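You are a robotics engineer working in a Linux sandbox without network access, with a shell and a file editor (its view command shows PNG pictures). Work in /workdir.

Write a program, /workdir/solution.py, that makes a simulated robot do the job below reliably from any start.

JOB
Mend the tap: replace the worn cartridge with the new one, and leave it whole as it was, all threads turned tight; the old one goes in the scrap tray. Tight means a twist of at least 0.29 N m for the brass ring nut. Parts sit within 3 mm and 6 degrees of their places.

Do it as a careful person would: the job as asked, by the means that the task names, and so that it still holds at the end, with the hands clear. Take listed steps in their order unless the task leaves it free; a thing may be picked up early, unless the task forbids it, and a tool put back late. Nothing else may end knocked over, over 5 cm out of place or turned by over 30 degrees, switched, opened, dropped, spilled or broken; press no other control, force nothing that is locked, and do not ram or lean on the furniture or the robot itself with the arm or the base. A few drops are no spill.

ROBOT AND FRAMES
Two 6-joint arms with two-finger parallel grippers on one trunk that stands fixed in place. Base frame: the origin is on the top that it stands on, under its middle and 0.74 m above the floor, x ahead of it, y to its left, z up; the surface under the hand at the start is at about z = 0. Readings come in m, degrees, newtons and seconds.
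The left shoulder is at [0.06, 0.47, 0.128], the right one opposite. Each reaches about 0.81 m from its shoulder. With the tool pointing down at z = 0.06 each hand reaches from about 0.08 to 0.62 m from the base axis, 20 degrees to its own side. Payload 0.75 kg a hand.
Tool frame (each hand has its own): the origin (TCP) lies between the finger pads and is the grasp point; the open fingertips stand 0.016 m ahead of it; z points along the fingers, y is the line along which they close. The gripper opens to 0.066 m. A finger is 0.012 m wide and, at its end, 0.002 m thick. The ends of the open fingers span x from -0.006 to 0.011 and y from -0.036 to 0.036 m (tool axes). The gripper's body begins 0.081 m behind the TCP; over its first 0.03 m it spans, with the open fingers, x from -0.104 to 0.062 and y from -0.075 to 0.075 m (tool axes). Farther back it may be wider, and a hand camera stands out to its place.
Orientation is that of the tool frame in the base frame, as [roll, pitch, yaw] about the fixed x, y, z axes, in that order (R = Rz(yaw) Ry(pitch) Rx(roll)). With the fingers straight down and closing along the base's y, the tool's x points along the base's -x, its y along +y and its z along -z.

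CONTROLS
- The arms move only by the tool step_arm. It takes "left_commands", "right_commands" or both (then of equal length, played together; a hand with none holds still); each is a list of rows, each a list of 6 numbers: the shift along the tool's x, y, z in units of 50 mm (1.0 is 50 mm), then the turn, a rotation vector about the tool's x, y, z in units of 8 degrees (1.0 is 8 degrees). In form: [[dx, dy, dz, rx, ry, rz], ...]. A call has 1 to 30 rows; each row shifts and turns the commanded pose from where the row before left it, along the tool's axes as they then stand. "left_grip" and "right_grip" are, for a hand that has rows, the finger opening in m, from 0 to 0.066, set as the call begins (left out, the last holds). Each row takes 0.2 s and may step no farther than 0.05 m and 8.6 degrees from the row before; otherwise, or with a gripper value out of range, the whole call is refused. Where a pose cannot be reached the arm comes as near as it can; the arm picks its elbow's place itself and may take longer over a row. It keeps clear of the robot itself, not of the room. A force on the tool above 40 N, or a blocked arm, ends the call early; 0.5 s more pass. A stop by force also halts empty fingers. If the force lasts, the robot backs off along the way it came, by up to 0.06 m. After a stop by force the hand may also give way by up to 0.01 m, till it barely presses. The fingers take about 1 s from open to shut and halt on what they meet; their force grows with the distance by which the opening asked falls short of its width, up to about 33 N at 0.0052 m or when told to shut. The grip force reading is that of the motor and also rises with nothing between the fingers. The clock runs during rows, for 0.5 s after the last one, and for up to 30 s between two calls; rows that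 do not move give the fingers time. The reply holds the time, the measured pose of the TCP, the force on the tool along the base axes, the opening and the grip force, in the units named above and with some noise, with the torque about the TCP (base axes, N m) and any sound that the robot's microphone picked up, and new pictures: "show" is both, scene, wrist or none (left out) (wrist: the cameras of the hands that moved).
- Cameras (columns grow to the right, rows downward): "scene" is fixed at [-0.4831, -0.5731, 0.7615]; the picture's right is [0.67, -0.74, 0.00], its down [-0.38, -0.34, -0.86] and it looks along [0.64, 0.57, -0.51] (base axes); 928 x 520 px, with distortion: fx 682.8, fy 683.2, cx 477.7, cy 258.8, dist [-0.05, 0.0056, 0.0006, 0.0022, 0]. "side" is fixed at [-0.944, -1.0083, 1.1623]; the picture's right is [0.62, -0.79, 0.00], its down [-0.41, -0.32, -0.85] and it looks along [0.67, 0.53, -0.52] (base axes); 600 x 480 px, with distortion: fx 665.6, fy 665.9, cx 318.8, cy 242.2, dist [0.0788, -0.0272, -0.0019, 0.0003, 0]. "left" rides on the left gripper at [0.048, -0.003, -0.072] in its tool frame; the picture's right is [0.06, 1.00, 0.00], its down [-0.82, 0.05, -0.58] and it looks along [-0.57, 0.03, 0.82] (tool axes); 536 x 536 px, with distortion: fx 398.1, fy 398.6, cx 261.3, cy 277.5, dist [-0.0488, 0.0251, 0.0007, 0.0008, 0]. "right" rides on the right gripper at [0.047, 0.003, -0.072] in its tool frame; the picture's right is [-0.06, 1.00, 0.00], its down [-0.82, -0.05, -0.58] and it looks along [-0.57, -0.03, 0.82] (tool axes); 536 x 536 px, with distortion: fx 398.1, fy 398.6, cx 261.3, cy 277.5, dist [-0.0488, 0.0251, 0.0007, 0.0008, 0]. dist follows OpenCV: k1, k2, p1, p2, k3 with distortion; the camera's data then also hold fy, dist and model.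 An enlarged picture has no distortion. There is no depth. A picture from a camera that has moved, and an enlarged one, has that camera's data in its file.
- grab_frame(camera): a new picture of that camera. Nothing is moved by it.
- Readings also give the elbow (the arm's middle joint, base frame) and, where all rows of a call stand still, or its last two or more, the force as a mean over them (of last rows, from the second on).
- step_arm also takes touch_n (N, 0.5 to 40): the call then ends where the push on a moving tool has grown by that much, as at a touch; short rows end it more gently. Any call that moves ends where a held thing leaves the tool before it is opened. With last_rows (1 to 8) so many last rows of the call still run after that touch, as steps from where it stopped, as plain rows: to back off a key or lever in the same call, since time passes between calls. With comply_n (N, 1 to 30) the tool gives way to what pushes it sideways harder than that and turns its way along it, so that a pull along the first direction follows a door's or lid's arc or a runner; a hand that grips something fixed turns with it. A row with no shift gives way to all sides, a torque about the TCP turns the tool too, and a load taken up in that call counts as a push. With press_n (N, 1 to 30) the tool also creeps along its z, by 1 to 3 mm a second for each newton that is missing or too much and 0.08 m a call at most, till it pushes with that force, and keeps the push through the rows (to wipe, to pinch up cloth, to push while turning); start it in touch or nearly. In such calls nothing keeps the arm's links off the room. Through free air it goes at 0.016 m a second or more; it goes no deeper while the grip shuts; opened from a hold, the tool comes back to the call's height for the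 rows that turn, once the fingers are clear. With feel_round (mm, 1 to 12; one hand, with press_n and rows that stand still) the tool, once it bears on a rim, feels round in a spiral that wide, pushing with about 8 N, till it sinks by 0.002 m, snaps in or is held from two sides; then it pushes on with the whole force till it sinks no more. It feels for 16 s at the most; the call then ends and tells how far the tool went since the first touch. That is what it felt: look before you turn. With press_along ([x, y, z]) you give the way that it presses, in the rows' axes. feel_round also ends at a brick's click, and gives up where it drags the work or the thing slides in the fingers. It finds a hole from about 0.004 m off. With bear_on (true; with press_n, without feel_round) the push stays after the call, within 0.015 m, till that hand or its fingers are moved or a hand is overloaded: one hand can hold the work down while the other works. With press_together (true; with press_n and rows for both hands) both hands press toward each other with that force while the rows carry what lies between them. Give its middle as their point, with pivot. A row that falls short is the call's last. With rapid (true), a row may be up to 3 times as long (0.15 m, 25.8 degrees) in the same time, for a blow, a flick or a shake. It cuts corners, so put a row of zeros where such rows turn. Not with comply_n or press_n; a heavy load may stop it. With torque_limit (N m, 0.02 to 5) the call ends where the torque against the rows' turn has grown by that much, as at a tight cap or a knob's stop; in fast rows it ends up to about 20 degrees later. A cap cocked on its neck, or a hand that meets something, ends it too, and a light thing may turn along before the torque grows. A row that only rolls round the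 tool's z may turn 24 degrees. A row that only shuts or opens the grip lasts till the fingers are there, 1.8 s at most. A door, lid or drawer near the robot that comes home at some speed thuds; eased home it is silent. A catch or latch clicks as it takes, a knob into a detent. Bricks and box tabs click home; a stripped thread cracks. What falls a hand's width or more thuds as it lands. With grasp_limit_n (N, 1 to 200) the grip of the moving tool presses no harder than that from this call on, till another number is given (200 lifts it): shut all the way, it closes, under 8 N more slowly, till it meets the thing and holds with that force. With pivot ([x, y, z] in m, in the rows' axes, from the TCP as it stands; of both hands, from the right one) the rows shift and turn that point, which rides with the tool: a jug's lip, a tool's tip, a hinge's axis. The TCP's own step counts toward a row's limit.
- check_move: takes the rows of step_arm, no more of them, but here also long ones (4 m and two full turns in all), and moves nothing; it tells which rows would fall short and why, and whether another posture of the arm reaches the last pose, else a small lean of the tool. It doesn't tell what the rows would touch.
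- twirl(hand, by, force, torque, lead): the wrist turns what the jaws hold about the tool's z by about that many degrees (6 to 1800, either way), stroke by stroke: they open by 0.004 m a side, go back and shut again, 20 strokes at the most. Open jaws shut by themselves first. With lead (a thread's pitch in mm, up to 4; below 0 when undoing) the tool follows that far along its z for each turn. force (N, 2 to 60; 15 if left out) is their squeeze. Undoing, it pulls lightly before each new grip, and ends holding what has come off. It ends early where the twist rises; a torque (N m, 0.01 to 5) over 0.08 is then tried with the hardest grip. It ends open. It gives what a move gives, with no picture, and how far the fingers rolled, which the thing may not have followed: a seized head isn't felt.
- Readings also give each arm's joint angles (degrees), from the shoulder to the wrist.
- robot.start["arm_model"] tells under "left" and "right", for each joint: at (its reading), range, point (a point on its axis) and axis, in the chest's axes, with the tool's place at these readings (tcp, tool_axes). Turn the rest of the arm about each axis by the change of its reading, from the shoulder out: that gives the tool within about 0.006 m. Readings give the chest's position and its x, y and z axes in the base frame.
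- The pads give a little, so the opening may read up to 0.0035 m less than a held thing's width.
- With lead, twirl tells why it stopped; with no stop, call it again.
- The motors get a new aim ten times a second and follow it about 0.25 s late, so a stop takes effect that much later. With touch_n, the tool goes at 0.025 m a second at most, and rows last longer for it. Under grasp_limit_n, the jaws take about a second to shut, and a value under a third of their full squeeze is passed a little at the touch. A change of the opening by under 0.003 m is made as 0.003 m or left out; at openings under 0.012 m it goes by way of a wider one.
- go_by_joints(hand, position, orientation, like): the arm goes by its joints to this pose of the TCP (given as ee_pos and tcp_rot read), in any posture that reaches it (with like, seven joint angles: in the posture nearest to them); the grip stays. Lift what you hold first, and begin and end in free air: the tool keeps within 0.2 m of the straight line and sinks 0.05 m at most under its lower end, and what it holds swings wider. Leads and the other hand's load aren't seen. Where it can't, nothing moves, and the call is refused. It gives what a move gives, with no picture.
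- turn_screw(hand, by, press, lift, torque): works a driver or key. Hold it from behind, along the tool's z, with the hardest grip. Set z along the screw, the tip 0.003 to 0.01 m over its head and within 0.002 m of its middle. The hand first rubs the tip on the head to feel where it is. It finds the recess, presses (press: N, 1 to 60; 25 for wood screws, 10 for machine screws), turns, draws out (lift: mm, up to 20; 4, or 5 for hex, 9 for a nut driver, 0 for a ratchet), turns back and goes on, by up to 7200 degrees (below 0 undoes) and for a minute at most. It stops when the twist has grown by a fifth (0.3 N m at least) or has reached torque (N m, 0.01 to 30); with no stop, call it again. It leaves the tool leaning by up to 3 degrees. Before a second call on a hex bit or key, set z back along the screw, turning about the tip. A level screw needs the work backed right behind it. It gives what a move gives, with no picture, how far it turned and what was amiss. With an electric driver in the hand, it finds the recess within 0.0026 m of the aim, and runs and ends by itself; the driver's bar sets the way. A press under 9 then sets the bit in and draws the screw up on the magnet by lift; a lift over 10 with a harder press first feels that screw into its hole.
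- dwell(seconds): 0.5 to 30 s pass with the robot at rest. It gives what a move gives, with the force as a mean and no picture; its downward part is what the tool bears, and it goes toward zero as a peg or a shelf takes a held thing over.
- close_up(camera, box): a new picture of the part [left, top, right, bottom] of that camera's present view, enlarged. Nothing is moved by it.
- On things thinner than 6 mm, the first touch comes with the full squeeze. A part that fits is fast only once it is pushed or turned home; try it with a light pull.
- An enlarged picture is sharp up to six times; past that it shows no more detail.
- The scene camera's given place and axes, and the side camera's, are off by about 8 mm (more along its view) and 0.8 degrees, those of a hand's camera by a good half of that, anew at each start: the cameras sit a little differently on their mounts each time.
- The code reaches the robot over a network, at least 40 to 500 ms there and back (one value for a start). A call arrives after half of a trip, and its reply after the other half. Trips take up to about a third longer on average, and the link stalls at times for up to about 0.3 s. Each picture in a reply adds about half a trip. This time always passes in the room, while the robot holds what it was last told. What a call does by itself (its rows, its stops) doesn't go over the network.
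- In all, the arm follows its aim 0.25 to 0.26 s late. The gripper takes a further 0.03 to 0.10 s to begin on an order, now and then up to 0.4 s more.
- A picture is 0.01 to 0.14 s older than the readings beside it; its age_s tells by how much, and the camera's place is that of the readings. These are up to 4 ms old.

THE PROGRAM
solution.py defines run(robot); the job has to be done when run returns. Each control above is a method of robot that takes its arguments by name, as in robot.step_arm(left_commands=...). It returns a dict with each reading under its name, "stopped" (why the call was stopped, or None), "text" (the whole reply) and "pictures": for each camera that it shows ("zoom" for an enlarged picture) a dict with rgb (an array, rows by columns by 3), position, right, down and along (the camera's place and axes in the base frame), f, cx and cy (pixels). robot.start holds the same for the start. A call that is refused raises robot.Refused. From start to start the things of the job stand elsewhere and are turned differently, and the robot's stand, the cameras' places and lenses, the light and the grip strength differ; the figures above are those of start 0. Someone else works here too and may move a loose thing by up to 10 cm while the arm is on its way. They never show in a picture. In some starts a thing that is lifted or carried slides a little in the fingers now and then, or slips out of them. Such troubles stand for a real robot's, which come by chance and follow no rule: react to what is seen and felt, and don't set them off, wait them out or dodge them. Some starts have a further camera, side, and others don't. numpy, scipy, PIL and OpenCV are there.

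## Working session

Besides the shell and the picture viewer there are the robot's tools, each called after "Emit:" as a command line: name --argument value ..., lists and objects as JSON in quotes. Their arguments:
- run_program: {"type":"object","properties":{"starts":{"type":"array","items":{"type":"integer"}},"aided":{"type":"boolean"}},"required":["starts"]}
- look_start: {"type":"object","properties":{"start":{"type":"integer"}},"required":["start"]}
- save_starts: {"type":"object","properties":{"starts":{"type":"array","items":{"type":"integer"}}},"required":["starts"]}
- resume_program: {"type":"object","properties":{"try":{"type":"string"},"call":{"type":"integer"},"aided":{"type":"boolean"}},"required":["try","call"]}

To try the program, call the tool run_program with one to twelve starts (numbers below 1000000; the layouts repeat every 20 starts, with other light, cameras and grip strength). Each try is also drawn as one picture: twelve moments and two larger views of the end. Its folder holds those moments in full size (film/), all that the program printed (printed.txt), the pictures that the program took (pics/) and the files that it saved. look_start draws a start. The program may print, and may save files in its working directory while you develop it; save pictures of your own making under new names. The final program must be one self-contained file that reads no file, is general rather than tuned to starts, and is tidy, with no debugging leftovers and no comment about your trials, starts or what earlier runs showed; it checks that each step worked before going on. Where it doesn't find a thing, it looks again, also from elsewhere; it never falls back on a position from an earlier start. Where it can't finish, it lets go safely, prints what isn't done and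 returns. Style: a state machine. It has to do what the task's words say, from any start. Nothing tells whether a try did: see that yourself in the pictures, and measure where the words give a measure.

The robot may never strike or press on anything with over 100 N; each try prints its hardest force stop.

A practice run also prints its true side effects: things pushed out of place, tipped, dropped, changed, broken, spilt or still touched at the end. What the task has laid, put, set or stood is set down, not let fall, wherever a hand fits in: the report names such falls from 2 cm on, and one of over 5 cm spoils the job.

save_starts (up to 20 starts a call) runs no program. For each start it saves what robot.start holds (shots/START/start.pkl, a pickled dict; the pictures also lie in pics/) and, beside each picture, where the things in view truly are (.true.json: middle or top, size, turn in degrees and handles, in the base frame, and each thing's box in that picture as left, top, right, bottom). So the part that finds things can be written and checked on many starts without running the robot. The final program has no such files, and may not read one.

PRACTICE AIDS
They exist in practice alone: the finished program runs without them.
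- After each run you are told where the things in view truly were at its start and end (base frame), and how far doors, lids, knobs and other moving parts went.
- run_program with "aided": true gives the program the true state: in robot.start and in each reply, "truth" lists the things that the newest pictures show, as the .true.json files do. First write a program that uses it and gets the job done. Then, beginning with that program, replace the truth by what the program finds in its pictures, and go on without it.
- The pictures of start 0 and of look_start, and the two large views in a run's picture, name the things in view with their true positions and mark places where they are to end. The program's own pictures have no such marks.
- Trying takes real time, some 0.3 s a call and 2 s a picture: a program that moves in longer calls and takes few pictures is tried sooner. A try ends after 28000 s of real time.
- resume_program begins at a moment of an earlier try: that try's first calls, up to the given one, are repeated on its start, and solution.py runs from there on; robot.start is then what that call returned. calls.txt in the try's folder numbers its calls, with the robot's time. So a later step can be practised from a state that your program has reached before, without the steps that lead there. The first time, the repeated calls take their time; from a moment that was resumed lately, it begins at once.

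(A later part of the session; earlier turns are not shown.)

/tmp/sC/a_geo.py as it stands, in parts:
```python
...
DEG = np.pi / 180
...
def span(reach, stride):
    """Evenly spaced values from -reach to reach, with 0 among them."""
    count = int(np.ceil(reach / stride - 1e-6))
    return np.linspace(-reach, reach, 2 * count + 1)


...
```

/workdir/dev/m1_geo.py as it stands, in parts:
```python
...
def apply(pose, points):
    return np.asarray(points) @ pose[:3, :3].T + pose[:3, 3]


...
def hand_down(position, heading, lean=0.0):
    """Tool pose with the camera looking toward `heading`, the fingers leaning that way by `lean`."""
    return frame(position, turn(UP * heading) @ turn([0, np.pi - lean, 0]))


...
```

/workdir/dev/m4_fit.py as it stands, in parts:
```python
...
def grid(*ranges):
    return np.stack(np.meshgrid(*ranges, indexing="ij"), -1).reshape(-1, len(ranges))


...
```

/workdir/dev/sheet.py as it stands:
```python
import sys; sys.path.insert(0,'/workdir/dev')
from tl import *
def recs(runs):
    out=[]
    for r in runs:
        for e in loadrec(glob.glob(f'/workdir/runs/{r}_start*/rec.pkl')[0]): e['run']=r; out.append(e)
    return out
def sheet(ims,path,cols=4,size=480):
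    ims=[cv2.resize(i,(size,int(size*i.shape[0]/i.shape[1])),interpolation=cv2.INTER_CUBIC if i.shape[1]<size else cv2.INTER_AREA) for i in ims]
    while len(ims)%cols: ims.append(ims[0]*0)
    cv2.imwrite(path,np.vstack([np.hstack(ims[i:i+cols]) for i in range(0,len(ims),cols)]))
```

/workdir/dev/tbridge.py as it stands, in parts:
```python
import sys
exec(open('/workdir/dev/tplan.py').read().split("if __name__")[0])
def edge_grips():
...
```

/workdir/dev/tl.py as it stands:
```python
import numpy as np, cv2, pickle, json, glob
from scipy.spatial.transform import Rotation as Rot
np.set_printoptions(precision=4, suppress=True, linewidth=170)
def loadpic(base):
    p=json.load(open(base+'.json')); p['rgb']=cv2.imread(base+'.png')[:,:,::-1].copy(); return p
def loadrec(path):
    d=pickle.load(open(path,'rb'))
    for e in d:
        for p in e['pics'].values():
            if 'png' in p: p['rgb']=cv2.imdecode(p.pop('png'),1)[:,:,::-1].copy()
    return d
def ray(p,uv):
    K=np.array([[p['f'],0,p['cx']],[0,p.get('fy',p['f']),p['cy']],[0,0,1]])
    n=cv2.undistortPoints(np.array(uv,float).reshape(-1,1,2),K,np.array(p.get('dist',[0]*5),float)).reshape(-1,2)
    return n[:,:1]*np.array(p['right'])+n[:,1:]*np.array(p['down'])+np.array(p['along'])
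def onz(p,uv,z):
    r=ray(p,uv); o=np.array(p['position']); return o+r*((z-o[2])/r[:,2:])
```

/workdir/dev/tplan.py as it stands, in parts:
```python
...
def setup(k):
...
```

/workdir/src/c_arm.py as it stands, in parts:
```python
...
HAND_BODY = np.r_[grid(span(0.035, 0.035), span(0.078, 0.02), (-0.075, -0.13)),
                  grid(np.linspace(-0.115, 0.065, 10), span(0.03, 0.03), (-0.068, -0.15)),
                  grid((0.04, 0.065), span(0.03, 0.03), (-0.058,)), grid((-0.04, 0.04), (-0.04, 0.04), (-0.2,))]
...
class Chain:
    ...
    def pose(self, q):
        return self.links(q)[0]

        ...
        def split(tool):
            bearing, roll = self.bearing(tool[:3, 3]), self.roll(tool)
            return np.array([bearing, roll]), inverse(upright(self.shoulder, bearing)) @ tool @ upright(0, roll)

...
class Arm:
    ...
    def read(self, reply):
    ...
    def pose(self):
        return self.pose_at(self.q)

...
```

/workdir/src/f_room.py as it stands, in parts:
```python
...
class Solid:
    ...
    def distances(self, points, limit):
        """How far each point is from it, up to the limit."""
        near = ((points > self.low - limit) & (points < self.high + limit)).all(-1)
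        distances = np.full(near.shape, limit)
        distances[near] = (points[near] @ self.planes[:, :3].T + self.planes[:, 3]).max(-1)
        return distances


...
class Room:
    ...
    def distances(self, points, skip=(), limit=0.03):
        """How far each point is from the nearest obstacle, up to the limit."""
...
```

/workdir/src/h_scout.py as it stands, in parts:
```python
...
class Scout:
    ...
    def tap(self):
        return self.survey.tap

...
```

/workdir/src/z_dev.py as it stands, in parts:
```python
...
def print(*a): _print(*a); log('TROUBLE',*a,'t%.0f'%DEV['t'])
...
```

```bash
cd /workdir; cat src/z_dev.py; cat dev/tplan.py; cat dev/show.py; cat dev/ed.py; cat dev/verdict.py; sed -n 1,60p runs/049_start65/log.txt | cut -c1-220
```

```text
# DEV
import pickle, traceback, time as _time
np.set_printoptions(precision=1, suppress=True, linewidth=220)
LOG=open('log.txt','w',buffering=1)
_print=print
def log(*a): _print(*a,file=LOG)
DEV=dict(t=0,truth={},pic=0,M=None,recs=[],n=0)
def _wrap(cls,name,after=None,before=None):
    f=getattr(cls,name)
    def g(self,*a,**k):
        if before: before(self,*a,**k)
        r=f(self,*a,**k)
        if after: after(self,r,*a,**k)
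        return r
    setattr(cls,name,g)
def rel(P):
    M=DEV['M']; P=inverse(M.tap)@P if M.survey else P
    return '%s tilt%s hd%.0f'%(P[:3,3]*1e3,P[:2,2]/DEG,heading_of(P)/DEG if P[2,2]<0 else yaw_of(P)/DEG)
def held(s):
    p=DEV['M'].part
    return 'held '+rel(s.pose@inverse(p.grip.pose)) if p is not None and p.grip is not None else ''
def _read(s,r,reply):
    DEV['t']=reply['time']; s.last=reply
    if reply.get('truth'): DEV['truth']={t['name']:t for t in reply['truth'] if 'centre' in t}
    x=[l for l in reply['text'].split('\n') if not l.startswith(('left','right','chest','time','stops so')) or 'out of reach' in l]
    if reply['stopped'] or x: log('    ! t%.0f'%reply['time'],reply['stopped'],x)
_wrap(Arm,'read',_read)
TN={'worn cartridge':'worn cartridge','new cartridge':'new cartridge','ring nut':'brass ring nut','white ring':'white','dome':'chrome dome','lever':'tap lever','button':'red index button'}
def tru(part):
    if part is None: return ''
    return [(t['centre'],t['foot_top_z'][0],t['yaw'],t['tilt']) for n,t in DEV['truth'].items() if TN[part.name] in n]
def _look(s,v):
    DEV['pic']+=1; DEV['view']=v; v.n=DEV['pic']
    p=DEV['frame']['pictures'][s.hand]; M=DEV['M']
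    if DEV['frame'].get('truth'): DEV['truth']={t['name']:t for t in DEV['frame']['truth'] if 'centre' in t}
    DEV['recs'].append(dict(n=v.n,t=DEV['t'],state=DEV.get('state'),part=M.part and M.part.name,hand=s.hand,pics={'p':dict({k:x for k,x in p.items() if k!='rgb'},png=cv2.imencode('.png',p['rgb'][:,:,::-1])[1])},tool=s.pose,mount=s.mount,width=s.width,tap=M.survey and M.tap,truth=DEV['frame'].get('truth'),grip=M.part and M.part.grip and M.part.grip.pose,taken=M.part and M.part.taken and M.part.taken.pose,pose=M.part and M.part.pose,q=s.q))
_wrap(Arm,'look',_look)
def _fit(s,r,view,outline,expected,*a,**k):
    if not hasattr(view,'n') or DEV.get('quiet'): return
    DEV['recs'][view.n-1].setdefault('fits',[]).append((s.pose,s.share))
    log('    fit#%d %.2f d%s at'%(view.n,s.share,step_of(inverse(expected)@s.pose)*[1e3,1e3,1e3,57,57,57]),rel(s.pose),tru(DEV['M'].part))
_wrap(Fit,'__init__',_fit)
def _move(s,r,*a,**k):
    if k.get('force') is not None: log('      step',rel(s.pose),'load %.1f F %.1f w%.1f'%(k['force'],s.force,s.width*1e3))
_wrap(Arm,'move',_move)
_wrap(Arm,'push',lambda s,r,t,*a,**k:log('    push to %.1f'%(t[2,3]*1e3),a,'left %.1f'%(r*1e3),rel(s.pose),'F %.1f'%s.force,held(s)))
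_wrap(Arm,'settle',lambda s,r,t,*a,**k:log('    settle',rel(s.pose),'miss',(s.pose-t)[:3,3]*1e3))
_wrap(Arm,'grip',lambda s,r,o:log('    grip %.0f -> %.1f'%(o*1e3,s.width*1e3),s.last[s.hand+'_gripper_force']))
_wrap(Arm,'spin',lambda s,r,a,*x,**k:log('    spin %.1f'%(a/DEG),r,'T %.2f'%s.twist,rel(s.pose)))
_wrap(Room,'travel',lambda s,r,arm,t,*a,**k:log('    travel',arm.hand,rel(arm.pose),'t%.0f'%DEV['t']))
def _fn(name,fmt):
    f=globals()[name]
    def g(*a,**k):
        r=f(*a,**k); log('    '+name,fmt(r)); return r
    globals()[name]=g
_fn('find_leaflet',lambda r:(r[0][:2,3]*1e3,round(yaw_of(r[0])/DEG-90),round(r[1],2)))
_fn('find_tray',lambda r:(round(r[0],2),r[1][:2,3]*1e3,round(yaw_of(r[1])/DEG)))
_fn('tap_under',lambda r:(round(r[0],2),r[1][:2,3]*1e3,round(yaw_of(r[1])/DEG)))
_fn('find_mount',lambda r:None if r is None else r[:3,3]*1e3)
_wrap(Arm,'forget_aim',before=lambda s:log('    FORGET',(s.aim-s.neutral(s.q))/DEG,s.q/DEG))
def _sq(f):
    def g(s,*a):
        DEV['quiet']=True
        try: return f(s,*a)
        finally: DEV['quiet']=False
    return g
Mender.sight_tap=_sq(Mender.sight_tap)
_wrap(Survey,'add',lambda s,r,a,v,f:log('    share %.2f'%f.share))
_wrap(Mender,'sight_tap',lambda s,r,*a:log('  sight',s.arm.hand,a,'%.1f'%(r*1e3),s.tap[:2,3]*1e3,'%.1f'%(yaw_of(s.tap)/DEG)))
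def _state(name):
    def before(s,*a):
        DEV['state']=name
        if name!='plan': log('== %s %s t%.0f cpu%.0f'%(name,s.part.name if s.part else '',DEV['t'],_time.process_time()))
    _wrap(Mender,name,before=before)
for _n in 'look_round find_tap calibrate take_stock plan take_off unscrew pick_up lay_down put_on press_home inspect review screw_on tighten find recover finish give_up'.split(): _state(_n)
def print(*a): _print(*a); log('TROUBLE',*a,'t%.0f'%DEV['t'])
def _quiet(name,after):
    f=globals()[name]
    def g(*a,**k):
        q=DEV.get('quiet'); DEV['quiet']=True; t=_time.process_time()
        try: r=f(*a,**k)
        finally: DEV['quiet']=q
        if not q: after(r,_time.process_time()-t,*a)
        return r
    globals()[name]=g
def _name(shape): return next(n for n,s in SHAPES.items() if s is shape)
TN['lever with button']='tap lever'
def _note(view,shape,r): DEV['recs'][view.n-1].update(part=_name(shape)); DEV['recs'][view.n-1].setdefault('fits',[]).append((r[1],r[0]))
def _d(a,b): return '%s %s'%((b-a)[:3,3]*1e3,turn_of(b[:3,:3]@a[:3,:3].T)/DEG)
_quiet('find_part',lambda r,t,view,shape,guess,*a:(_note(view,shape,(r[0].share,r[1])),log('    part#%d %.2f d'%(view.n,r[0].share),_d(guess,r[1]),'at',rel(r[1]),'tilt %.0f'%(tilt_of(r[1])/DEG),tru(DEV['M'].part))))
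_quiet('find_held',lambda r,t,view,shape,tool,taken:(_note(view,shape,r),log('    held#%d %.2f %s d'%(view.n,r[0],'SLID' if r[2] else ''),_d(inverse(tool)@taken,inverse(tool)@r[1]),'tilt %.0f'%(tilt_of(r[1])/DEG),tru(DEV['M'].part))))
_quiet('make_out',lambda r,t,views,shape,g,*a:([_note(v,shape,r) for v in views],log('  MADE OUT',[v.n for v in views],len(g),'%.2f'%r[0],apply(r[1],shape.middle)*1e3,'tilt %.0f cpu %.0f'%(tilt_of(r[1])/DEG,t),[x for n,x in ((n,(t['centre'],t['tilt'])) for n,t in DEV['truth'].items()) if TN[_name(shape)] in n])))
_wrap(Room,'strays',lambda s,r,v,sh:log('    strays#%s'%getattr(v,'n',''),[p[:2]*1e3 for p in r]))
def _lean(t): return 'lean %.0f (x%+.2f y%+.2f)'%(lean_of(t)/DEG,t[2,0],t[2,1])
_wrap(Planner,'way',lambda s,r,**k:log('  NO WAY') if r is None else log('  WAY',r[0].hand,'grip',next(i for i,g in enumerate(s.part.grips) if g is r[1]),_lean(r[2]),'from tilt %.0f'%(tilt_of(s.part.pose)/DEG),'cpu%.0f'%_time.process_time()))
_wrap(Mender,'place_for',lambda s,r:log('  PLACE',s.arm.hand,r[:3,3]*1e3,_lean(r),'tilt %.0f'%(tilt_of(r@inverse(s.part.grip.pose))/DEG),'cpu%.0f'%_time.process_time()))
_wrap(Mender,'lever_yaw',lambda s,r:log('  LEVER YAW %.1f'%(r/DEG),tru(s.lever)))
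_wrap(Mender,'take_stock',lambda s,r:log('  lever yaw %.1f'%(s.lever.yaw/DEG),'errors',[a.errors/DEG for a in s.arms]))
class _Robot:
    def __init__(s,r): s.r=r
    def __getattr__(s,n): return getattr(s.r,n)
    def check_move(s,**k): r=s.r.check_move(**k); log('    CHECK',r['text'][:90]); return r
    def grab_frame(s,**k): DEV['frame']=s.r.grab_frame(**k); return DEV['frame']
def run(robot):
    robot=_Robot(robot)
    M=DEV['M']=Mender.__new__(Mender); M.survey=None
    try:
        M.__init__(robot); M.run()
    except Exception:
        log(traceback.format_exc()); _print('CRASH',traceback.format_exc()[-150:])
    pickle.dump(DEV['recs'],open('rec.pkl','wb'))
    pickle.dump(dict(cells=M.room.cells,free=M.room.free,solids={n:[x.points for x in s] for n,s in M.room.solids.items()}),open('room.pkl','wb'))
# offline planner test: tplan.py nominal|fall layouts...
import sys,glob,time,pickle,json
for f in sorted(glob.glob('/workdir/src/[a-y]_*.py')): exec(open(f).read())
np.set_printoptions(precision=0, suppress=True, linewidth=200)
CHECKS=[]
def truth(k):
    T={}
    for f in glob.glob(f'/workdir/shots/{k}/pics/*.true.json'):
        for t in json.load(open(f))['things']: T.setdefault(t['name'],{}).update(t)
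    return T
def fake_move(arm,*targets,grip=None,**k):
    for p in arm.chain.course([arm.pose,*targets],0.04): arm.q=arm.joints_for(p,arm.q)
    assert norm(step_of(inverse(arm.pose)@targets[-1]))<1e-3,'IK'
    lim=arm.chain.limits
    if ((arm.q<lim[:,0])|(arm.q>lim[:,1])).any(): print('   LIMIT',arm.q/DEG)
    if grip is not None: arm.width=grip
Arm.move=fake_move
def setup(k):
    st=pickle.load(open(f'/workdir/shots/{k}/start.pkl','rb')); M=Mender(type('R',(),dict(start=st,Refused=KeyError,check_move=lambda **k:(CHECKS.append(1),dict(text='every row is in reach'))[1]))); T=truth(k)
    tap=upright(np.r_[T['chrome dome']['centre'][:2],0],(T['chrome dome']['yaw']+90)*DEG)
    M.survey=type('S',(),dict(tap=tap)); M.place_tap()
    L=T['tap leaflet']; M.room.set_leaflet(upright(np.r_[L['centre'][:2],0],(L['yaw']+90)*DEG))
    t=T.get('scrap tray',dict(top=[0.2,-0.25],yaw=0)); M.tray=upright(np.r_[t['top'][:2],0],t['yaw']*DEG); M.room.set_tray(M.tray)
    V=[View(p) for p in st['pictures'].values()]
    M.room.chart(V,tap); M.put(M.new,upright(np.r_[T['new cartridge']['centre'][:2],0]))
    M.worker=M.nearest(tap[:3,3]+[0,1e-4,0]); M.arm=M.worker
    for a in M.arms: M.park(a)
    M.seek_tray=lambda:None
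    return M
def hold(M,tool,grip):
    p=M.part; fake_move(M.arm,tool); p.grip=p.taken=grip; M.arm.load=p.load(grip); M.arm.width=grip.width; M.room.solids.pop(p.name,None)
    foot=p.shape.lowest(M.held_pose()); rise=M.stack_top()+.014-foot if M.over_tap(M.held_pose()) else .03
    if p in M.stack: M.stack.remove(p)
    fake_move(M.arm,M.arm.chain.drawn_in(raised(tool,rise)))
def lay(M):
    p,arm=M.part,M.arm; tool=M.place_for(); pose=tool@inverse(p.grip.pose)
    M.room.travel(arm,raised(tool,0.045 if p is M.old else .025)); fake_move(arm,tool); g=p.grip; arm.width=g.opening; arm.load=NO_POINTS
    p.stops.append(pose); t=tilt_of(pose); rest=min(p.shape.rests(),key=lambda a:abs(tilt_of(a)-t)+(0.5 if tilt_of(a)>t+.02 else 0))
    if abs(tilt_of(rest)-t)>DEG:
        ax=unit(np.cross(UP,pose[:3,2])); A=turn(ax*(tilt_of(rest)-t))@pose[:3,:3]
        pose=frame(apply(pose,p.shape.middle)*[1,1,0])@p.shape.resting(A)
    M.put(p,pose); fake_move(arm,backed(tool,p.hover(g)))
    return '>%s%s t%.0f l%.0f'%(arm.hand[0],pose[:2,3]*100,t/DEG,lean_of(tool)/DEG)
def pick(M):
    p=M.part; way=M.planner(M.part).way(due=p is M.next_part())
    if way is None:
        if p is M.old and not M.crowded: M.crowded=True; return None
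        raise Trouble('cannot get at '+p.name)
    arm,grip,tool=way
    M.room.travel(M.use(arm),backed(tool,p.hover(grip)+.02),grip.opening); hold(M,tool,grip)
    return '<%s l%.0f'%(arm.hand[0],lean_of(tool)/DEG)
def step(M):
    M.faulty=M.faulty if M.faulty in M.stack else None
    last=M.part; p=M.part=M.next_part()
    if p is not last: p.stops.clear()
    if p in M.stack:
        if p is M.nut: lo,hi=M.stroke(); tool=M.nut_tool(hi); M.use(M.worker); s='stroke%.0f '%((hi-lo)/DEG)
        else: tool=M.stance(p.tools(p.pose,p.straight),p.straight.opening); s=''
        M.room.travel(M.arm,at_height(tool,max(M.stack_top()+TIP+.014,tool[2,3]+p.hover(p.straight))),p.straight.opening); hold(M,tool,p.straight)
        return s+lay(M)
    s=pick(M)
    if s is None: return 'DEFER'
    if not M.fit_to_go_on(): return s+lay(M)
    tool=M.stance(p.tools(M.seat(p),p.grip),p.grip.opening,M.arm.load); seat=tool@inverse(p.grip.pose)
    M.room.travel(M.arm,at_height(seat,M.stack_top()+.014)@p.grip.pose); fake_move(M.arm,tool); M.stack.append(p); M.arm.load=NO_POINTS; M.put(p,M.seat(p)); fake_move(M.arm,backed(tool,p.hover(p.straight)))
    return s+'ON'
if __name__=='__main__':
  for k in map(int,sys.argv[2:]):
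    t0=time.time(); M=setup(k); out=[]
    try:
        while M.next_part() and len(out)<24: p=M.next_part(); out.append(p.name[:4]+':'+step(M))
    except Trouble as e: out.append('TROUBLE %s'%e)
    print(k,M.worker.hand,'checks',len(CHECKS),'%.0fs'%(time.time()-t0),' '.join(x.replace(' t0 l0','').replace(' l0','') for x in out),flush=True)
# show.py RUN n1 n2 ... [-z] : hand pictures of a run with the fits drawn
import sys,glob,pickle
sys.path.insert(0,'/workdir/dev')
from tl import loadrec
from sheet import sheet
for f in ('a_geo','b_cam','c_arm','d_shapes'): exec(open(f'/workdir/src/{f}.py').read())
def load(run): return loadrec(glob.glob(f'/workdir/runs/{run}*/rec.pkl')[0])
def V(e):
    v=View(e['pics']['p']); v.pose=e['tool']@e['mount']; hide_fingers(v,e['mount'],e['width']); return v
def draw(e,outline=None,pose=None,k=2):
    v=V(e); im=cv2.resize(v.rgb[:,:,::-1].astype(np.uint8),None,fx=k,fy=k,interpolation=cv2.INTER_CUBIC)
    for P,s in ([(pose,0)] if pose is not None else e.get('fits',[])[-1:]):
        o=outline or (SHAPES[e['part']].seen_in(P,P) if e['part'] else tap_outline)
        E=o(apply(inverse(P),v.pose[:3,3]))
        for p in v.pixels(apply(P,E.points)): cv2.circle(im,tuple(np.round((p+0.5)*k-0.5).astype(int)),2,(0,255,0),-1)
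    cv2.putText(im,'%d %s %s %s'%(e['n'],e['state'],e['part'],['%.2f'%s for _,s in e.get('fits',[])]),(5,30),0,1,(0,255,255),2)
    return im
if __name__=='__main__':
    ims=[]; a=sys.argv[1:]; size=480; cols=4
    if a[0].startswith('-'): cols=int(a.pop(0)[1:]); size=min(1072,1920//cols)
    for x in a:
        if '_' in x or len(x)==3 and x[0]=='0' or x.endswith(':'): R=load(x.rstrip(':'))
        else: ims.append(draw(R[int(x)-1]))
    sheet(ims,'/tmp/a.png',cols=min(cols,len(ims)),size=size)
import os
def edit(path,*pairs):
    path=os.path.join('/workdir/src',path); s=open(path).read()
    for a,b in zip(pairs[::2],pairs[1::2]):
        if s.count(a)!=1: print('!!',s.count(a),'x',repr(a[:70])); continue
        s=s.replace(a,b)
    open(path,'w').write(s)
def swap(path,start,end,new):
    path=os.path.join('/workdir/src',path); s=open(path).read(); a=s.index(start); b=s.index(end,a+1) if end else len(s)
    open(path,'w').write(s[:a]+new+s[b:])
# verdict.py first-run : last true heights of all parts, and margins from the log
import sys,glob,pickle,re
for d in sorted(glob.glob('/workdir/runs/*_start*')):
    n=d.split('/')[-1]
    if not int(sys.argv[1])<=int(n[:3])<=int(sys.argv[-1] if len(sys.argv)>2 else 999): continue
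    T={}
    for e in pickle.load(open(d+'/rec.pkl','rb')):
        for t in e['truth'] or []:
            if 'centre' in t: T[t['name']]=t
    L=open(d+'/log.txt').read(); S=re.split(r'\n(?=== )',L)
    z=lambda k:next(('%.0f'%(t['foot_top_z'][0]*1e3) for m,t in T.items() if k in m),'-')
    tw=[re.findall(r'spin (\S+) \S+ T (\S+)',s) for s in S if s.startswith('== tighten')]
    tw=['%.2f-%.2f(%d)'%(abs(float(t[-1][1])),abs(float(t[0][1])),len(t)) for t in tw if t]
    ins=[re.findall(r'part#\d+ (\S+)',s)[0] for s in S if s.startswith('== inspect')]
    po=[(s.split()[2][0]+str(s.count('held#'))+('' if 'snap' in s.replace("'snap', 0","") or s.split()[2] in('ring','white','new') else '!')) for s in S if s.startswith('== put_on')]
    F=max(abs(float(x)) for x in re.findall(r' F (\S+)',L))
    print(n,'z',*[z(k) for k in('worn','new c','ring nut','white','dome','tap lever','button')],'| twist',*tw,'| inspect',*ins,'| put',*po,'| Fmax %.0f'%F,'home',sum(s.startswith('== press_home') for s in S))
== look_round  t0 cpu0
    travel left [298.3 470.8 334.6] tilt[ 1.2 -0.2] hd0 t3
    travel left [299.9 470.6 331.8] tilt[0.3 0. ] hd0 t5
    find_mount [ 42.4  -2.5 -74.9]
    travel left [268.4 348.2 328.1] tilt[-0.2  0.6] hd-30 t9
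    travel left [179.  262.9 328.9] tilt[0.2 0.2] hd-60 t12
    travel left [ 57.4 227.8 326.3] tilt[0.3 0.6] hd-90 t14
    travel left [298.  470.9 332.5] tilt[ 1.  -1.1] hd-0 t19
    travel right [ 299.2 -469.6  332.5] tilt[ 0.6 -0.1] hd-0 t21
    find_mount [ 45.4   1.4 -66.4]
    travel right [ 268.2 -351.   330.1] tilt[ 0.1 -0. ] hd30 t24
    travel right [ 178.4 -262.3  330.4] tilt[ 0.1 -0.4] hd60 t27
    travel right [  59.9 -229.8  328.2] tilt[ 0.2 -0.1] hd90 t30
    travel right [ 300.7 -469.2  332.7] tilt[0.3 0.8] hd0 t34
== find_tap  t34 cpu1
    tap_under (np.float64(0.71), array([274.4, 141.9]), 0)
    tap_under (np.float64(0.79), array([258.7, 159.9]), 0)
    tap_under (np.float64(0.13), array([411.9, 443. ]), 58)
    tap_under (np.float64(0.12), array([429.5, 394.3]), -51)
    tap_under (np.float64(0.9), array([284. , 158.1]), -2)
    tap_under (np.float64(0.76), array([301.2, 160.1]), -4)
    tap_under (np.float64(0.42), array([296.5, 142.3]), -9)
    travel left [247.8 199.5 320.9] tilt[0.5 0.2] hd-55 t39
    tap_under (np.float64(0.91), array([283.4, 166. ]), 0)
    fit#9 0.96 d[-1.8 -0.3 11.6 -1.4 -0.2 -0.7] at [281.3 165.    0.7] tilt[-1.5 -2. ] hd-1 
    share 0.96
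== calibrate  t39 cpu2
    travel left [-29.1  41.  309.4] tilt[0.2 0. ] hd-55 t42
    tap_under (np.float64(0.89), array([280.5, 162.5]), -1)
    share 0.99
  sight left (0, 0.21, 0.05) 1.8 [268.8 145.9] -0.8
    travel left [ 15.7  36.7 261.6] tilt[0.2 0.1] hd-111 t46
    tap_under (np.float64(0.82), array([268.5, 143.1]), -1)
    share 0.90
  sight left (-55, 0.16, 0.04) 0.7 [265.9 151.5] -1.2
    travel left [-44.6  66.9 248. ] tilt[-0.   0.1] hd-56 t50
    tap_under (np.float64(0.86), array([267.2, 149.3]), -1)
    share 0.98
  sight left (0, 0.15, 0.08) 0.8 [272.  144.3] -0.4
    travel left [-39.3   1.  258.8] tilt[0.  0.3] hd-2 t54
    tap_under (np.float64(0.75), array([272.3, 143.7]), 0)
    share 1.00
  sight left (55, 0.16, 0.04) 0.5 [271.  145.1] -0.6
    travel left [-95.2 140.6 290.4] tilt[-0.1 -0.1] hd-57 t58
    tap_under (np.float64(0.88), array([271.9, 142.9]), -1)
    share 0.90
  sight left (0, 0.19, 0.17) 0.8 [271.4 144.5] -0.6
  sight left (0, 0.12, 0.26) inf [271.4 144.5] -0.6
    travel left [-16.4  25.9 240.3] tilt[ 0.2 -0.1] hd-56 t62
    tap_under (np.float64(0.73), array([273.8, 144.7]), -1)
    share 1.00
  sight left (0, 0.14, 0.03) 0.3 [271.2 144.7] -0.7
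    travel left [-11.6 -16.6 240.2] tilt[-0.4 -0. ] hd54 t68
    tap_under (np.float64(0.69), array([271.9, 145.2]), -1)
    share 1.00
  sight left (110, 0.14, 0.02) 0.4 [271.8 144. ] -0.6
    travel left [  1.    0.4 225.3] tilt[ 0.1 -0.3] hd-1 t72
    tap_under (np.float64(0.57), array([281. , 143.8]), -1)
    share 1.00
  sight left (55, 0.125, 0) 0.7 [271.8 144.2] -0.6
```

```bash
cd /workdir; grep -n "^==" runs/049_start65/log.txt | head -30; awk '/^== take_stock/,/^== find /' runs/049_start65/log.txt | grep -v "      step" | cut -c1-200 | head -120; ls runs/049_start65 runs/049_start65/film | head -40
```

```text
1:== look_round  t0 cpu0
15:== find_tap  t34 cpu1
27:== calibrate  t39 cpu2
100:== take_stock  t127 cpu14
117:== pick_up new cartridge t168 cpu26
127:== recover new cartridge t182 cpu29
129:== find new cartridge t187 cpu29
141:== pick_up new cartridge t203 cpu34
152:== lay_down new cartridge t238 cpu38
157:== lay_down new cartridge t251 cpu38
173:== take_off button t275 cpu39
185:== lay_down lever t298 cpu40
199:== take_off dome t322 cpu40
210:== lay_down dome t347 cpu41
226:== take_off white ring t372 cpu41
236:== lay_down white ring t394 cpu42
255:== unscrew ring nut t420 cpu42
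298:== lay_down ring nut t558 cpu43
316:== take_off worn cartridge t586 cpu44
331:== lay_down worn cartridge t614 cpu45
346:== pick_up worn cartridge t638 cpu45
358:== lay_down worn cartridge t670 cpu46
376:== pick_up new cartridge t700 cpu48
388:== put_on new cartridge t730 cpu48
411:== press_home new cartridge t770 cpu49
445:== inspect new cartridge t821 cpu49
447:== pick_up ring nut t821 cpu49
458:== put_on ring nut t848 cpu50
485:== screw_on ring nut t889 cpu50
513:== tighten ring nut t1030 cpu51
== take_stock  t127 cpu14
    find_leaflet (array([470. , 466.6]), -94, np.float64(0.4))
    travel right [  56.8 -256.3  250.5] tilt[-0.4 -0.1] hd54 t137
    find_tray (np.float64(0.99), array([340.8, -91.1]), 93)
    CHECK every row is in reach
    CHECK every row is in reach
    CHECK every row is in reach
    CHECK every row is in reach
    travel right [-101.9  -85.6  160.2] tilt[ 1.1 10. ] hd138 t144
    travel right [-141.8 -101.6  148.7] tilt[1.5 9.2] hd83 t148
    travel right [-182.9  -75.1  159.8] tilt[ 1.2 10.1] hd29 t151
  MADE OUT [29, 30, 31] 46 0.87 [137.  122.6  36.5] tilt 0 cpu 2 [([0.134, 0.126, 0.038], 0)]
    travel right [  33.2 -612.5  331.7] tilt[0.4 0.9] hd1 t162
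    travel left [ -1.8  -1.7 259.4] tilt[0.5 0.4] hd-138 t168
  LEVER YAW 0.0 [([0.233, 0.15, 0.157], 0.14, -90.0, 0)]
  lever yaw 0.0 errors [array([-0.2,  0.6, -1. ,  2.2, -1. ,  0.8, -0. ,  0.2, -0.1]), array([-0.5, -0.7,  0.3,  0. ,  0.9, -3.4,  0.1, -0.1,  0.5])]
  WAY left grip 0 lean 0 (x-0.00 y+0.00) from tilt 0 cpu26
== pick_up new cartridge t168 cpu26
  WAY left grip 0 lean 0 (x-0.00 y+0.00) from tilt 0 cpu28
    travel left [-136.2  -21.6  122.6] tilt[0.2 0.2] hd-145 t177
    part#33 0.75 d [-2.2 -2.1  1.3] [0.  0.  0.2] at [-137.5  -25.3    0.3] tilt[0. 0.] hd35 tilt 0 [([0.134, 0.126, 0.038], 0.0, -129.0, 0)]
    settle [-137.6  -24.4  105. ] tilt[0.1 0.3] hd-145 miss [-0.2  0.9 -0.3]
    part#34 0.78 d [-0.  -0.3  0.1] [-0.  -0.   0.3] at [-137.5  -25.6    0.5] tilt[0. 0.] hd35 tilt 0 [([0.134, 0.126, 0.038], 0.0, -129.0, 0)]
    settle [-137.6  -24.4  105. ] tilt[0.1 0.3] hd-145 miss [-0.1  1.2 -0.4]
    ! t182 stopped in row 4 (left hand): the force on the tool passed its limit at 57 N (the readings are from after the stop); the commanded pose is now the measured one ['stopped in row 4 (left hand
    FORGET [ 0.1  0.2 -1.3  0.5  3.1 -2.2] [ 78.2   3.4 110.6  -2.8  64.7 -66.4]
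TROUBLE pick_up: the left arm was stopped: stopped in row 4 (left hand): the force on the tool passed its limit at 57 N (the readings are from after the stop); the commanded pose is now the measured o
== recover new cartridge t182 cpu29
    grip 66 -> 66.0 0.1
== find new cartridge t187 cpu29
runs/049_start65:
calls.txt
film
film.png
log.txt
pics
printed.txt
rec.pkl
room.pkl
solution.py

runs/049_start65/film:
00_0s.png
01_118s.png
02_275s.png
03_662s.png
04_1121s.png
05_1521s.png
06_2248s.png
07_2826s.png
08_3480s.png
09_4104s.png
10_4638s.png
11_5487s.png
```

```bash
cd /workdir; sed -n 127,200p runs/049_start65/log.txt | grep -v "      step" | cut -c1-330; python3 dev/show.py 049_start65: 33 34 35 36 37 38 39 40
```

```text
== recover new cartridge t182 cpu29
    grip 66 -> 66.0 0.1
== find new cartridge t187 cpu29
    CHECK every row is in reach
    CHECK every row is in reach
    CHECK every row is in reach
    CHECK every row is in reach
    travel left [-183.7   -6.4  164.3] tilt[-0.1  0.1] hd-22 t194
    travel left [-153.6   47.1  153.1] tilt[ 2.3 -9.1] hd-77 t198
    CHECK every row is in reach
    CHECK every row is in reach
    travel left [-119.8   81.8  129. ] tilt[  6.7 -27.7] hd-128 t203
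  MADE OUT [35, 36, 37] 46 0.81 [134.7 120.1  37.5] tilt 0 cpu 2 [([0.134, 0.126, 0.038], 0)]
  WAY left grip 3 lean 6 (x+0.10 y+0.00) from tilt 0 cpu34
== pick_up new cartridge t203 cpu34
  WAY left grip 3 lean 6 (x+0.10 y+0.00) from tilt 0 cpu37
    travel left [-150.4  -28.2  124.6] tilt[5.1 0.5] hd-172 t215
    part#38 0.90 d [-0.3  0.3  0.5] [-0.   0.   0.4] at [-137.7  -25.3    0.5] tilt[-0. -0.] hd99 tilt 0 [([0.134, 0.126, 0.038], 0.0, -129.0, 0)]
    settle [-148.9  -26.8  105.2] tilt[5.6 0.7] hd-171 miss [0.4 0.3 0.3]
    part#39 0.88 d [-0.1 -0.3 -0. ] [-0.   0.   0.6] at [-137.9  -25.6    0.5] tilt[ 0. -0.] hd99 tilt 0 [([0.134, 0.126, 0.038], 0.0, -129.0, 0)]
    settle [-150.   -27.1  104.9] tilt[5.7 1.2] hd-171 miss [-0.6  0.5 -0.1]
    settle [-144.3  -26.5   53.2] tilt[5.9 1.1] hd-170 miss [-0.3  0.1  0.2]
    settle [-141.8  -25.9   33.1] tilt[5.9 1. ] hd-170 miss [ 0.1  0.4 -0. ]
    grip 0 -> 33.7 32.6
    held#40 0.60  d [-1.   0.1  0.8] [-0.  -0.7 -0.4] tilt 1 [([0.133, 0.127, 0.065], 0.027, -129.0, 1)]
== lay_down new cartridge t238 cpu38
  PLACE left [221.  263.6  33.6] lean 7 (x+0.12 y-0.00) tilt 0 cpu38
    ! t246 None ['heard: pop']
    travel left [-51.1 120.2  61.7] tilt[-0.8 -6.3] hd76 t251
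    held#41 0.42 SLID d [-9.   0.3 -2.5] [ -0.1 -23.9  -0.5] tilt 24 [([0.216, 0.261, 0.064], 0.019, 116.0, 24)]
== lay_down new cartridge t251 cpu38
  PLACE left [224.3 266.9  30.6] lean 30 (x+0.50 y-0.00) tilt 0 cpu39
    travel left [-48.  122.2  56.1] tilt[-13.6 -24.5] hd60 t255
    held#42 0.44  d [-0.8  0.2  0.8] [ 0.  -0.3 -0.1] tilt 1 [([0.216, 0.265, 0.062], 0.024, 98.0, 2)]
    settle [-48.7 121.7  47.9] tilt[-13.9 -25.1] hd60 miss [ 0.3  0.1 -0.7]
    push to 11.7 (4,) left 19.7 [-48.5 121.8  31.3] tilt[-14.2 -25.3] hd60 F 13.0 held [-52.8 114.9  -0.3] tilt[0.1 0.3] hd-29
    grip 56 -> 56.4 0.0
    part#43 0.85 d [0.2 1.1 0.1] [ 0. -0.  1.] at [-52.6 116.3  -0.3] tilt[-0.  0.] hd-29 tilt 0 [([0.216, 0.265, 0.038], 0.0, 97.0, 0)]
== take_off button t275 cpu39
    travel left [ -0.6  -0.  208.4] tilt[-0.5  0.4] hd-60 t282
    settle [  0.3   0.5 205.3] tilt[-0.   0.1] hd-60 miss [ 0.3  0.5 -0.2]
    settle [  0.    0.6 185.5] tilt[0.  0.1] hd-60 miss [0.  0.6 0. ]
    grip 0 -> 20.5 32.7
    push to 193.7 (25,) left -0.1 [  0.1  -0.1 193.7] tilt[0.  0.1] hd-60 F -3.8 held [  0.1   0.  168.1] tilt[-0.  -0.1] hd120
    part#44 0.27 d [1.  1.6 1.5] [ 0.  0. -0.] at [  1.    1.6 141.5] tilt[0. 0.] hd-0 tilt 0 [([0.27, 0.15, 0.219], 0.211, -89.0, 0)]
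    part#44 0.65 d [ 0.4 -0.2  1.3] [0. 0. 0.] at [  0.4  -0.2 190.8] tilt[0. 0.] hd0 tilt 0 [([0.27, 0.15, 0.219], 0.211, -89.0, 0)]
    held#45 0.89  d [-0.4 -0.  -1.1] [ 0.2  0.2 -0.2] tilt 0 [([0.234, 0.149, 0.208], 0.191, -89.0, 0)]
== lay_down lever t298 cpu40
  PLACE left [ 42.9 172.3  44.4] lean 0 (x-0.00 y+0.00) tilt 0 cpu40
    travel left [-231.9   25.2   72. ] tilt[-0.8 -0.3] hd165 t306
    held#46 0.82  d [-0.2 -0.  -1.1] [ 0.2  0.6 -0. ] tilt 0 [([0.065, 0.203, 0.043], 0.026, 136.0, 1)]
    settle [-228.7   25.2   62. ] tilt[-0.6  0.1] hd165 miss [ 0.9 -0.5  0.7]
    push to 24.4 (4,) left 21.4 [-229.7   24.8   45.7] tilt[-0.7 -0.2] hd166 F 15.6 held [-230.4   24.7    1.4] tilt[0.1 0.2] hd-134
    grip 42 -> 42.2 0.0
    part#47 0.80 d [ 0.4 -0.1  0.3] [0.  0.  0.3] at [-229.9   24.6    1.7] tilt[-0. -0.] hd-134 tilt 0 [([0.068, 0.203, 0.017], 0.0, 136.0, 0)]
== take_off dome t322 cpu40
    travel left [  1.2   0.6 187.1] tilt[ 0.4 -0. ] hd-60 t329
```

View /tmp/a.png

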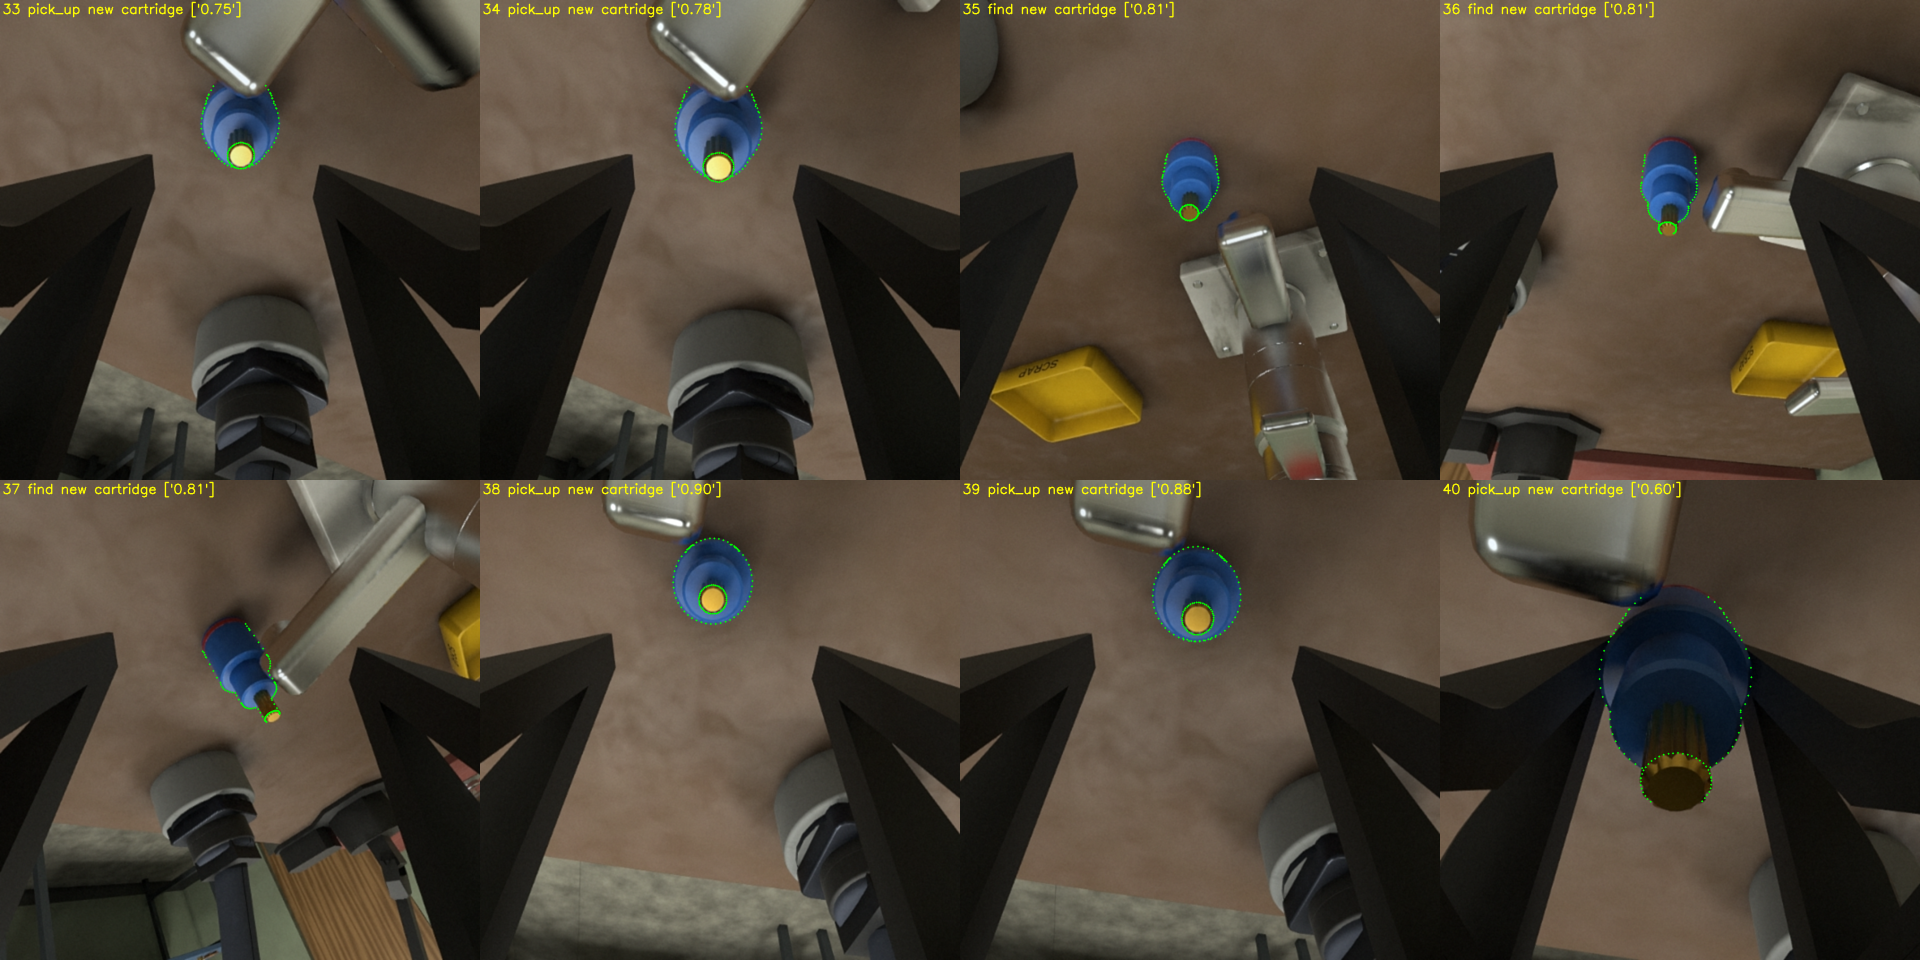

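```bash
cd /workdir; cat > /tmp/t1.py <<'E'
import sys; sys.argv=['x','n']
exec(open('/workdir/dev/tplan.py').read().split("if __name__")[0])
np.set_printoptions(precision=1)
M=setup(5); tap=M.tap
print(M.new.pose[:3,3],tap[:3,3])
dense=np.r_[grid(span(0.035,0.005),span(0.078,0.005),(-0.075,)),grid(np.linspace(-0.115,0.065,37),span(0.03,0.005),(-0.068,)),grid((0.04,0.065),span(0.03,0.005),(-0.058,))]
for name,T in (('first',tap@hand_down([-0.1376,-0.0254,0.056],-145*DEG)),('second',tap@hand_down([-0.1418,-0.0259,0.033],-170*DEG,6*DEG))):
    for n in ('lever','tap'):
        print(name,n,'sparse %.1f dense %.1f'%tuple(1e3*min(s.distances(apply(T,P),0.03).min() for s in M.room.solids[n]) for P in (HAND_BODY,dense)))
E
python3 /tmp/t1.py; grep -n "TROUBLE\|^== " runs/049_start65/log.txt | sed -n 45,110p | cut -c1-170
```

```text
[0.1 0.1 0. ] [0.3 0.1 0. ]
first lever sparse 2.2 dense -9.3
first tap sparse 29.0 dense 29.0
second lever sparse 0.5 dense -9.3
second tap sparse -1.1 dense -1.1
685:== review button t1318 cpu55
689:== take_off button t1323 cpu56
702:== lay_down button t1342 cpu56
722:== take_off lever t1374 cpu57
734:== lay_down lever t1399 cpu57
738:TROUBLE lay_down: the left arm was stopped: stopped in row 29 (left hand): the held thing left the tool; the commanded pose is now the measured one t1407
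739:== recover lever t1407 cpu58
742:== find lever t1414 cpu58
906:TROUBLE find: the lever is not found t2097
907:== recover lever t2097 cpu178
909:== find lever t2103 cpu178
1078:== pick_up lever t2793 cpu296
1080:TROUBLE pick_up: the hands cannot get at the lever t2793
1081:== recover lever t2793 cpu296
1083:== find lever t2799 cpu296
1247:== pick_up lever t3464 cpu413
1253:== find lever t3477 cpu415
1419:TROUBLE find: the lever is not found t4140
1420:== recover lever t4140 cpu534
1422:== find lever t4146 cpu534
1588:TROUBLE find: the lever is not found t4809
1589:== recover lever t4809 cpu645
1591:== find lever t4815 cpu645
1757:TROUBLE find: the lever is not found t5478
1758:== recover lever t5478 cpu760
1760:== give_up lever t5484 cpu760
1761:== recover lever t5484 cpu760
1763:TROUBLE Not done: the lever is not on the tap; the button is not on the tap. t5487
```

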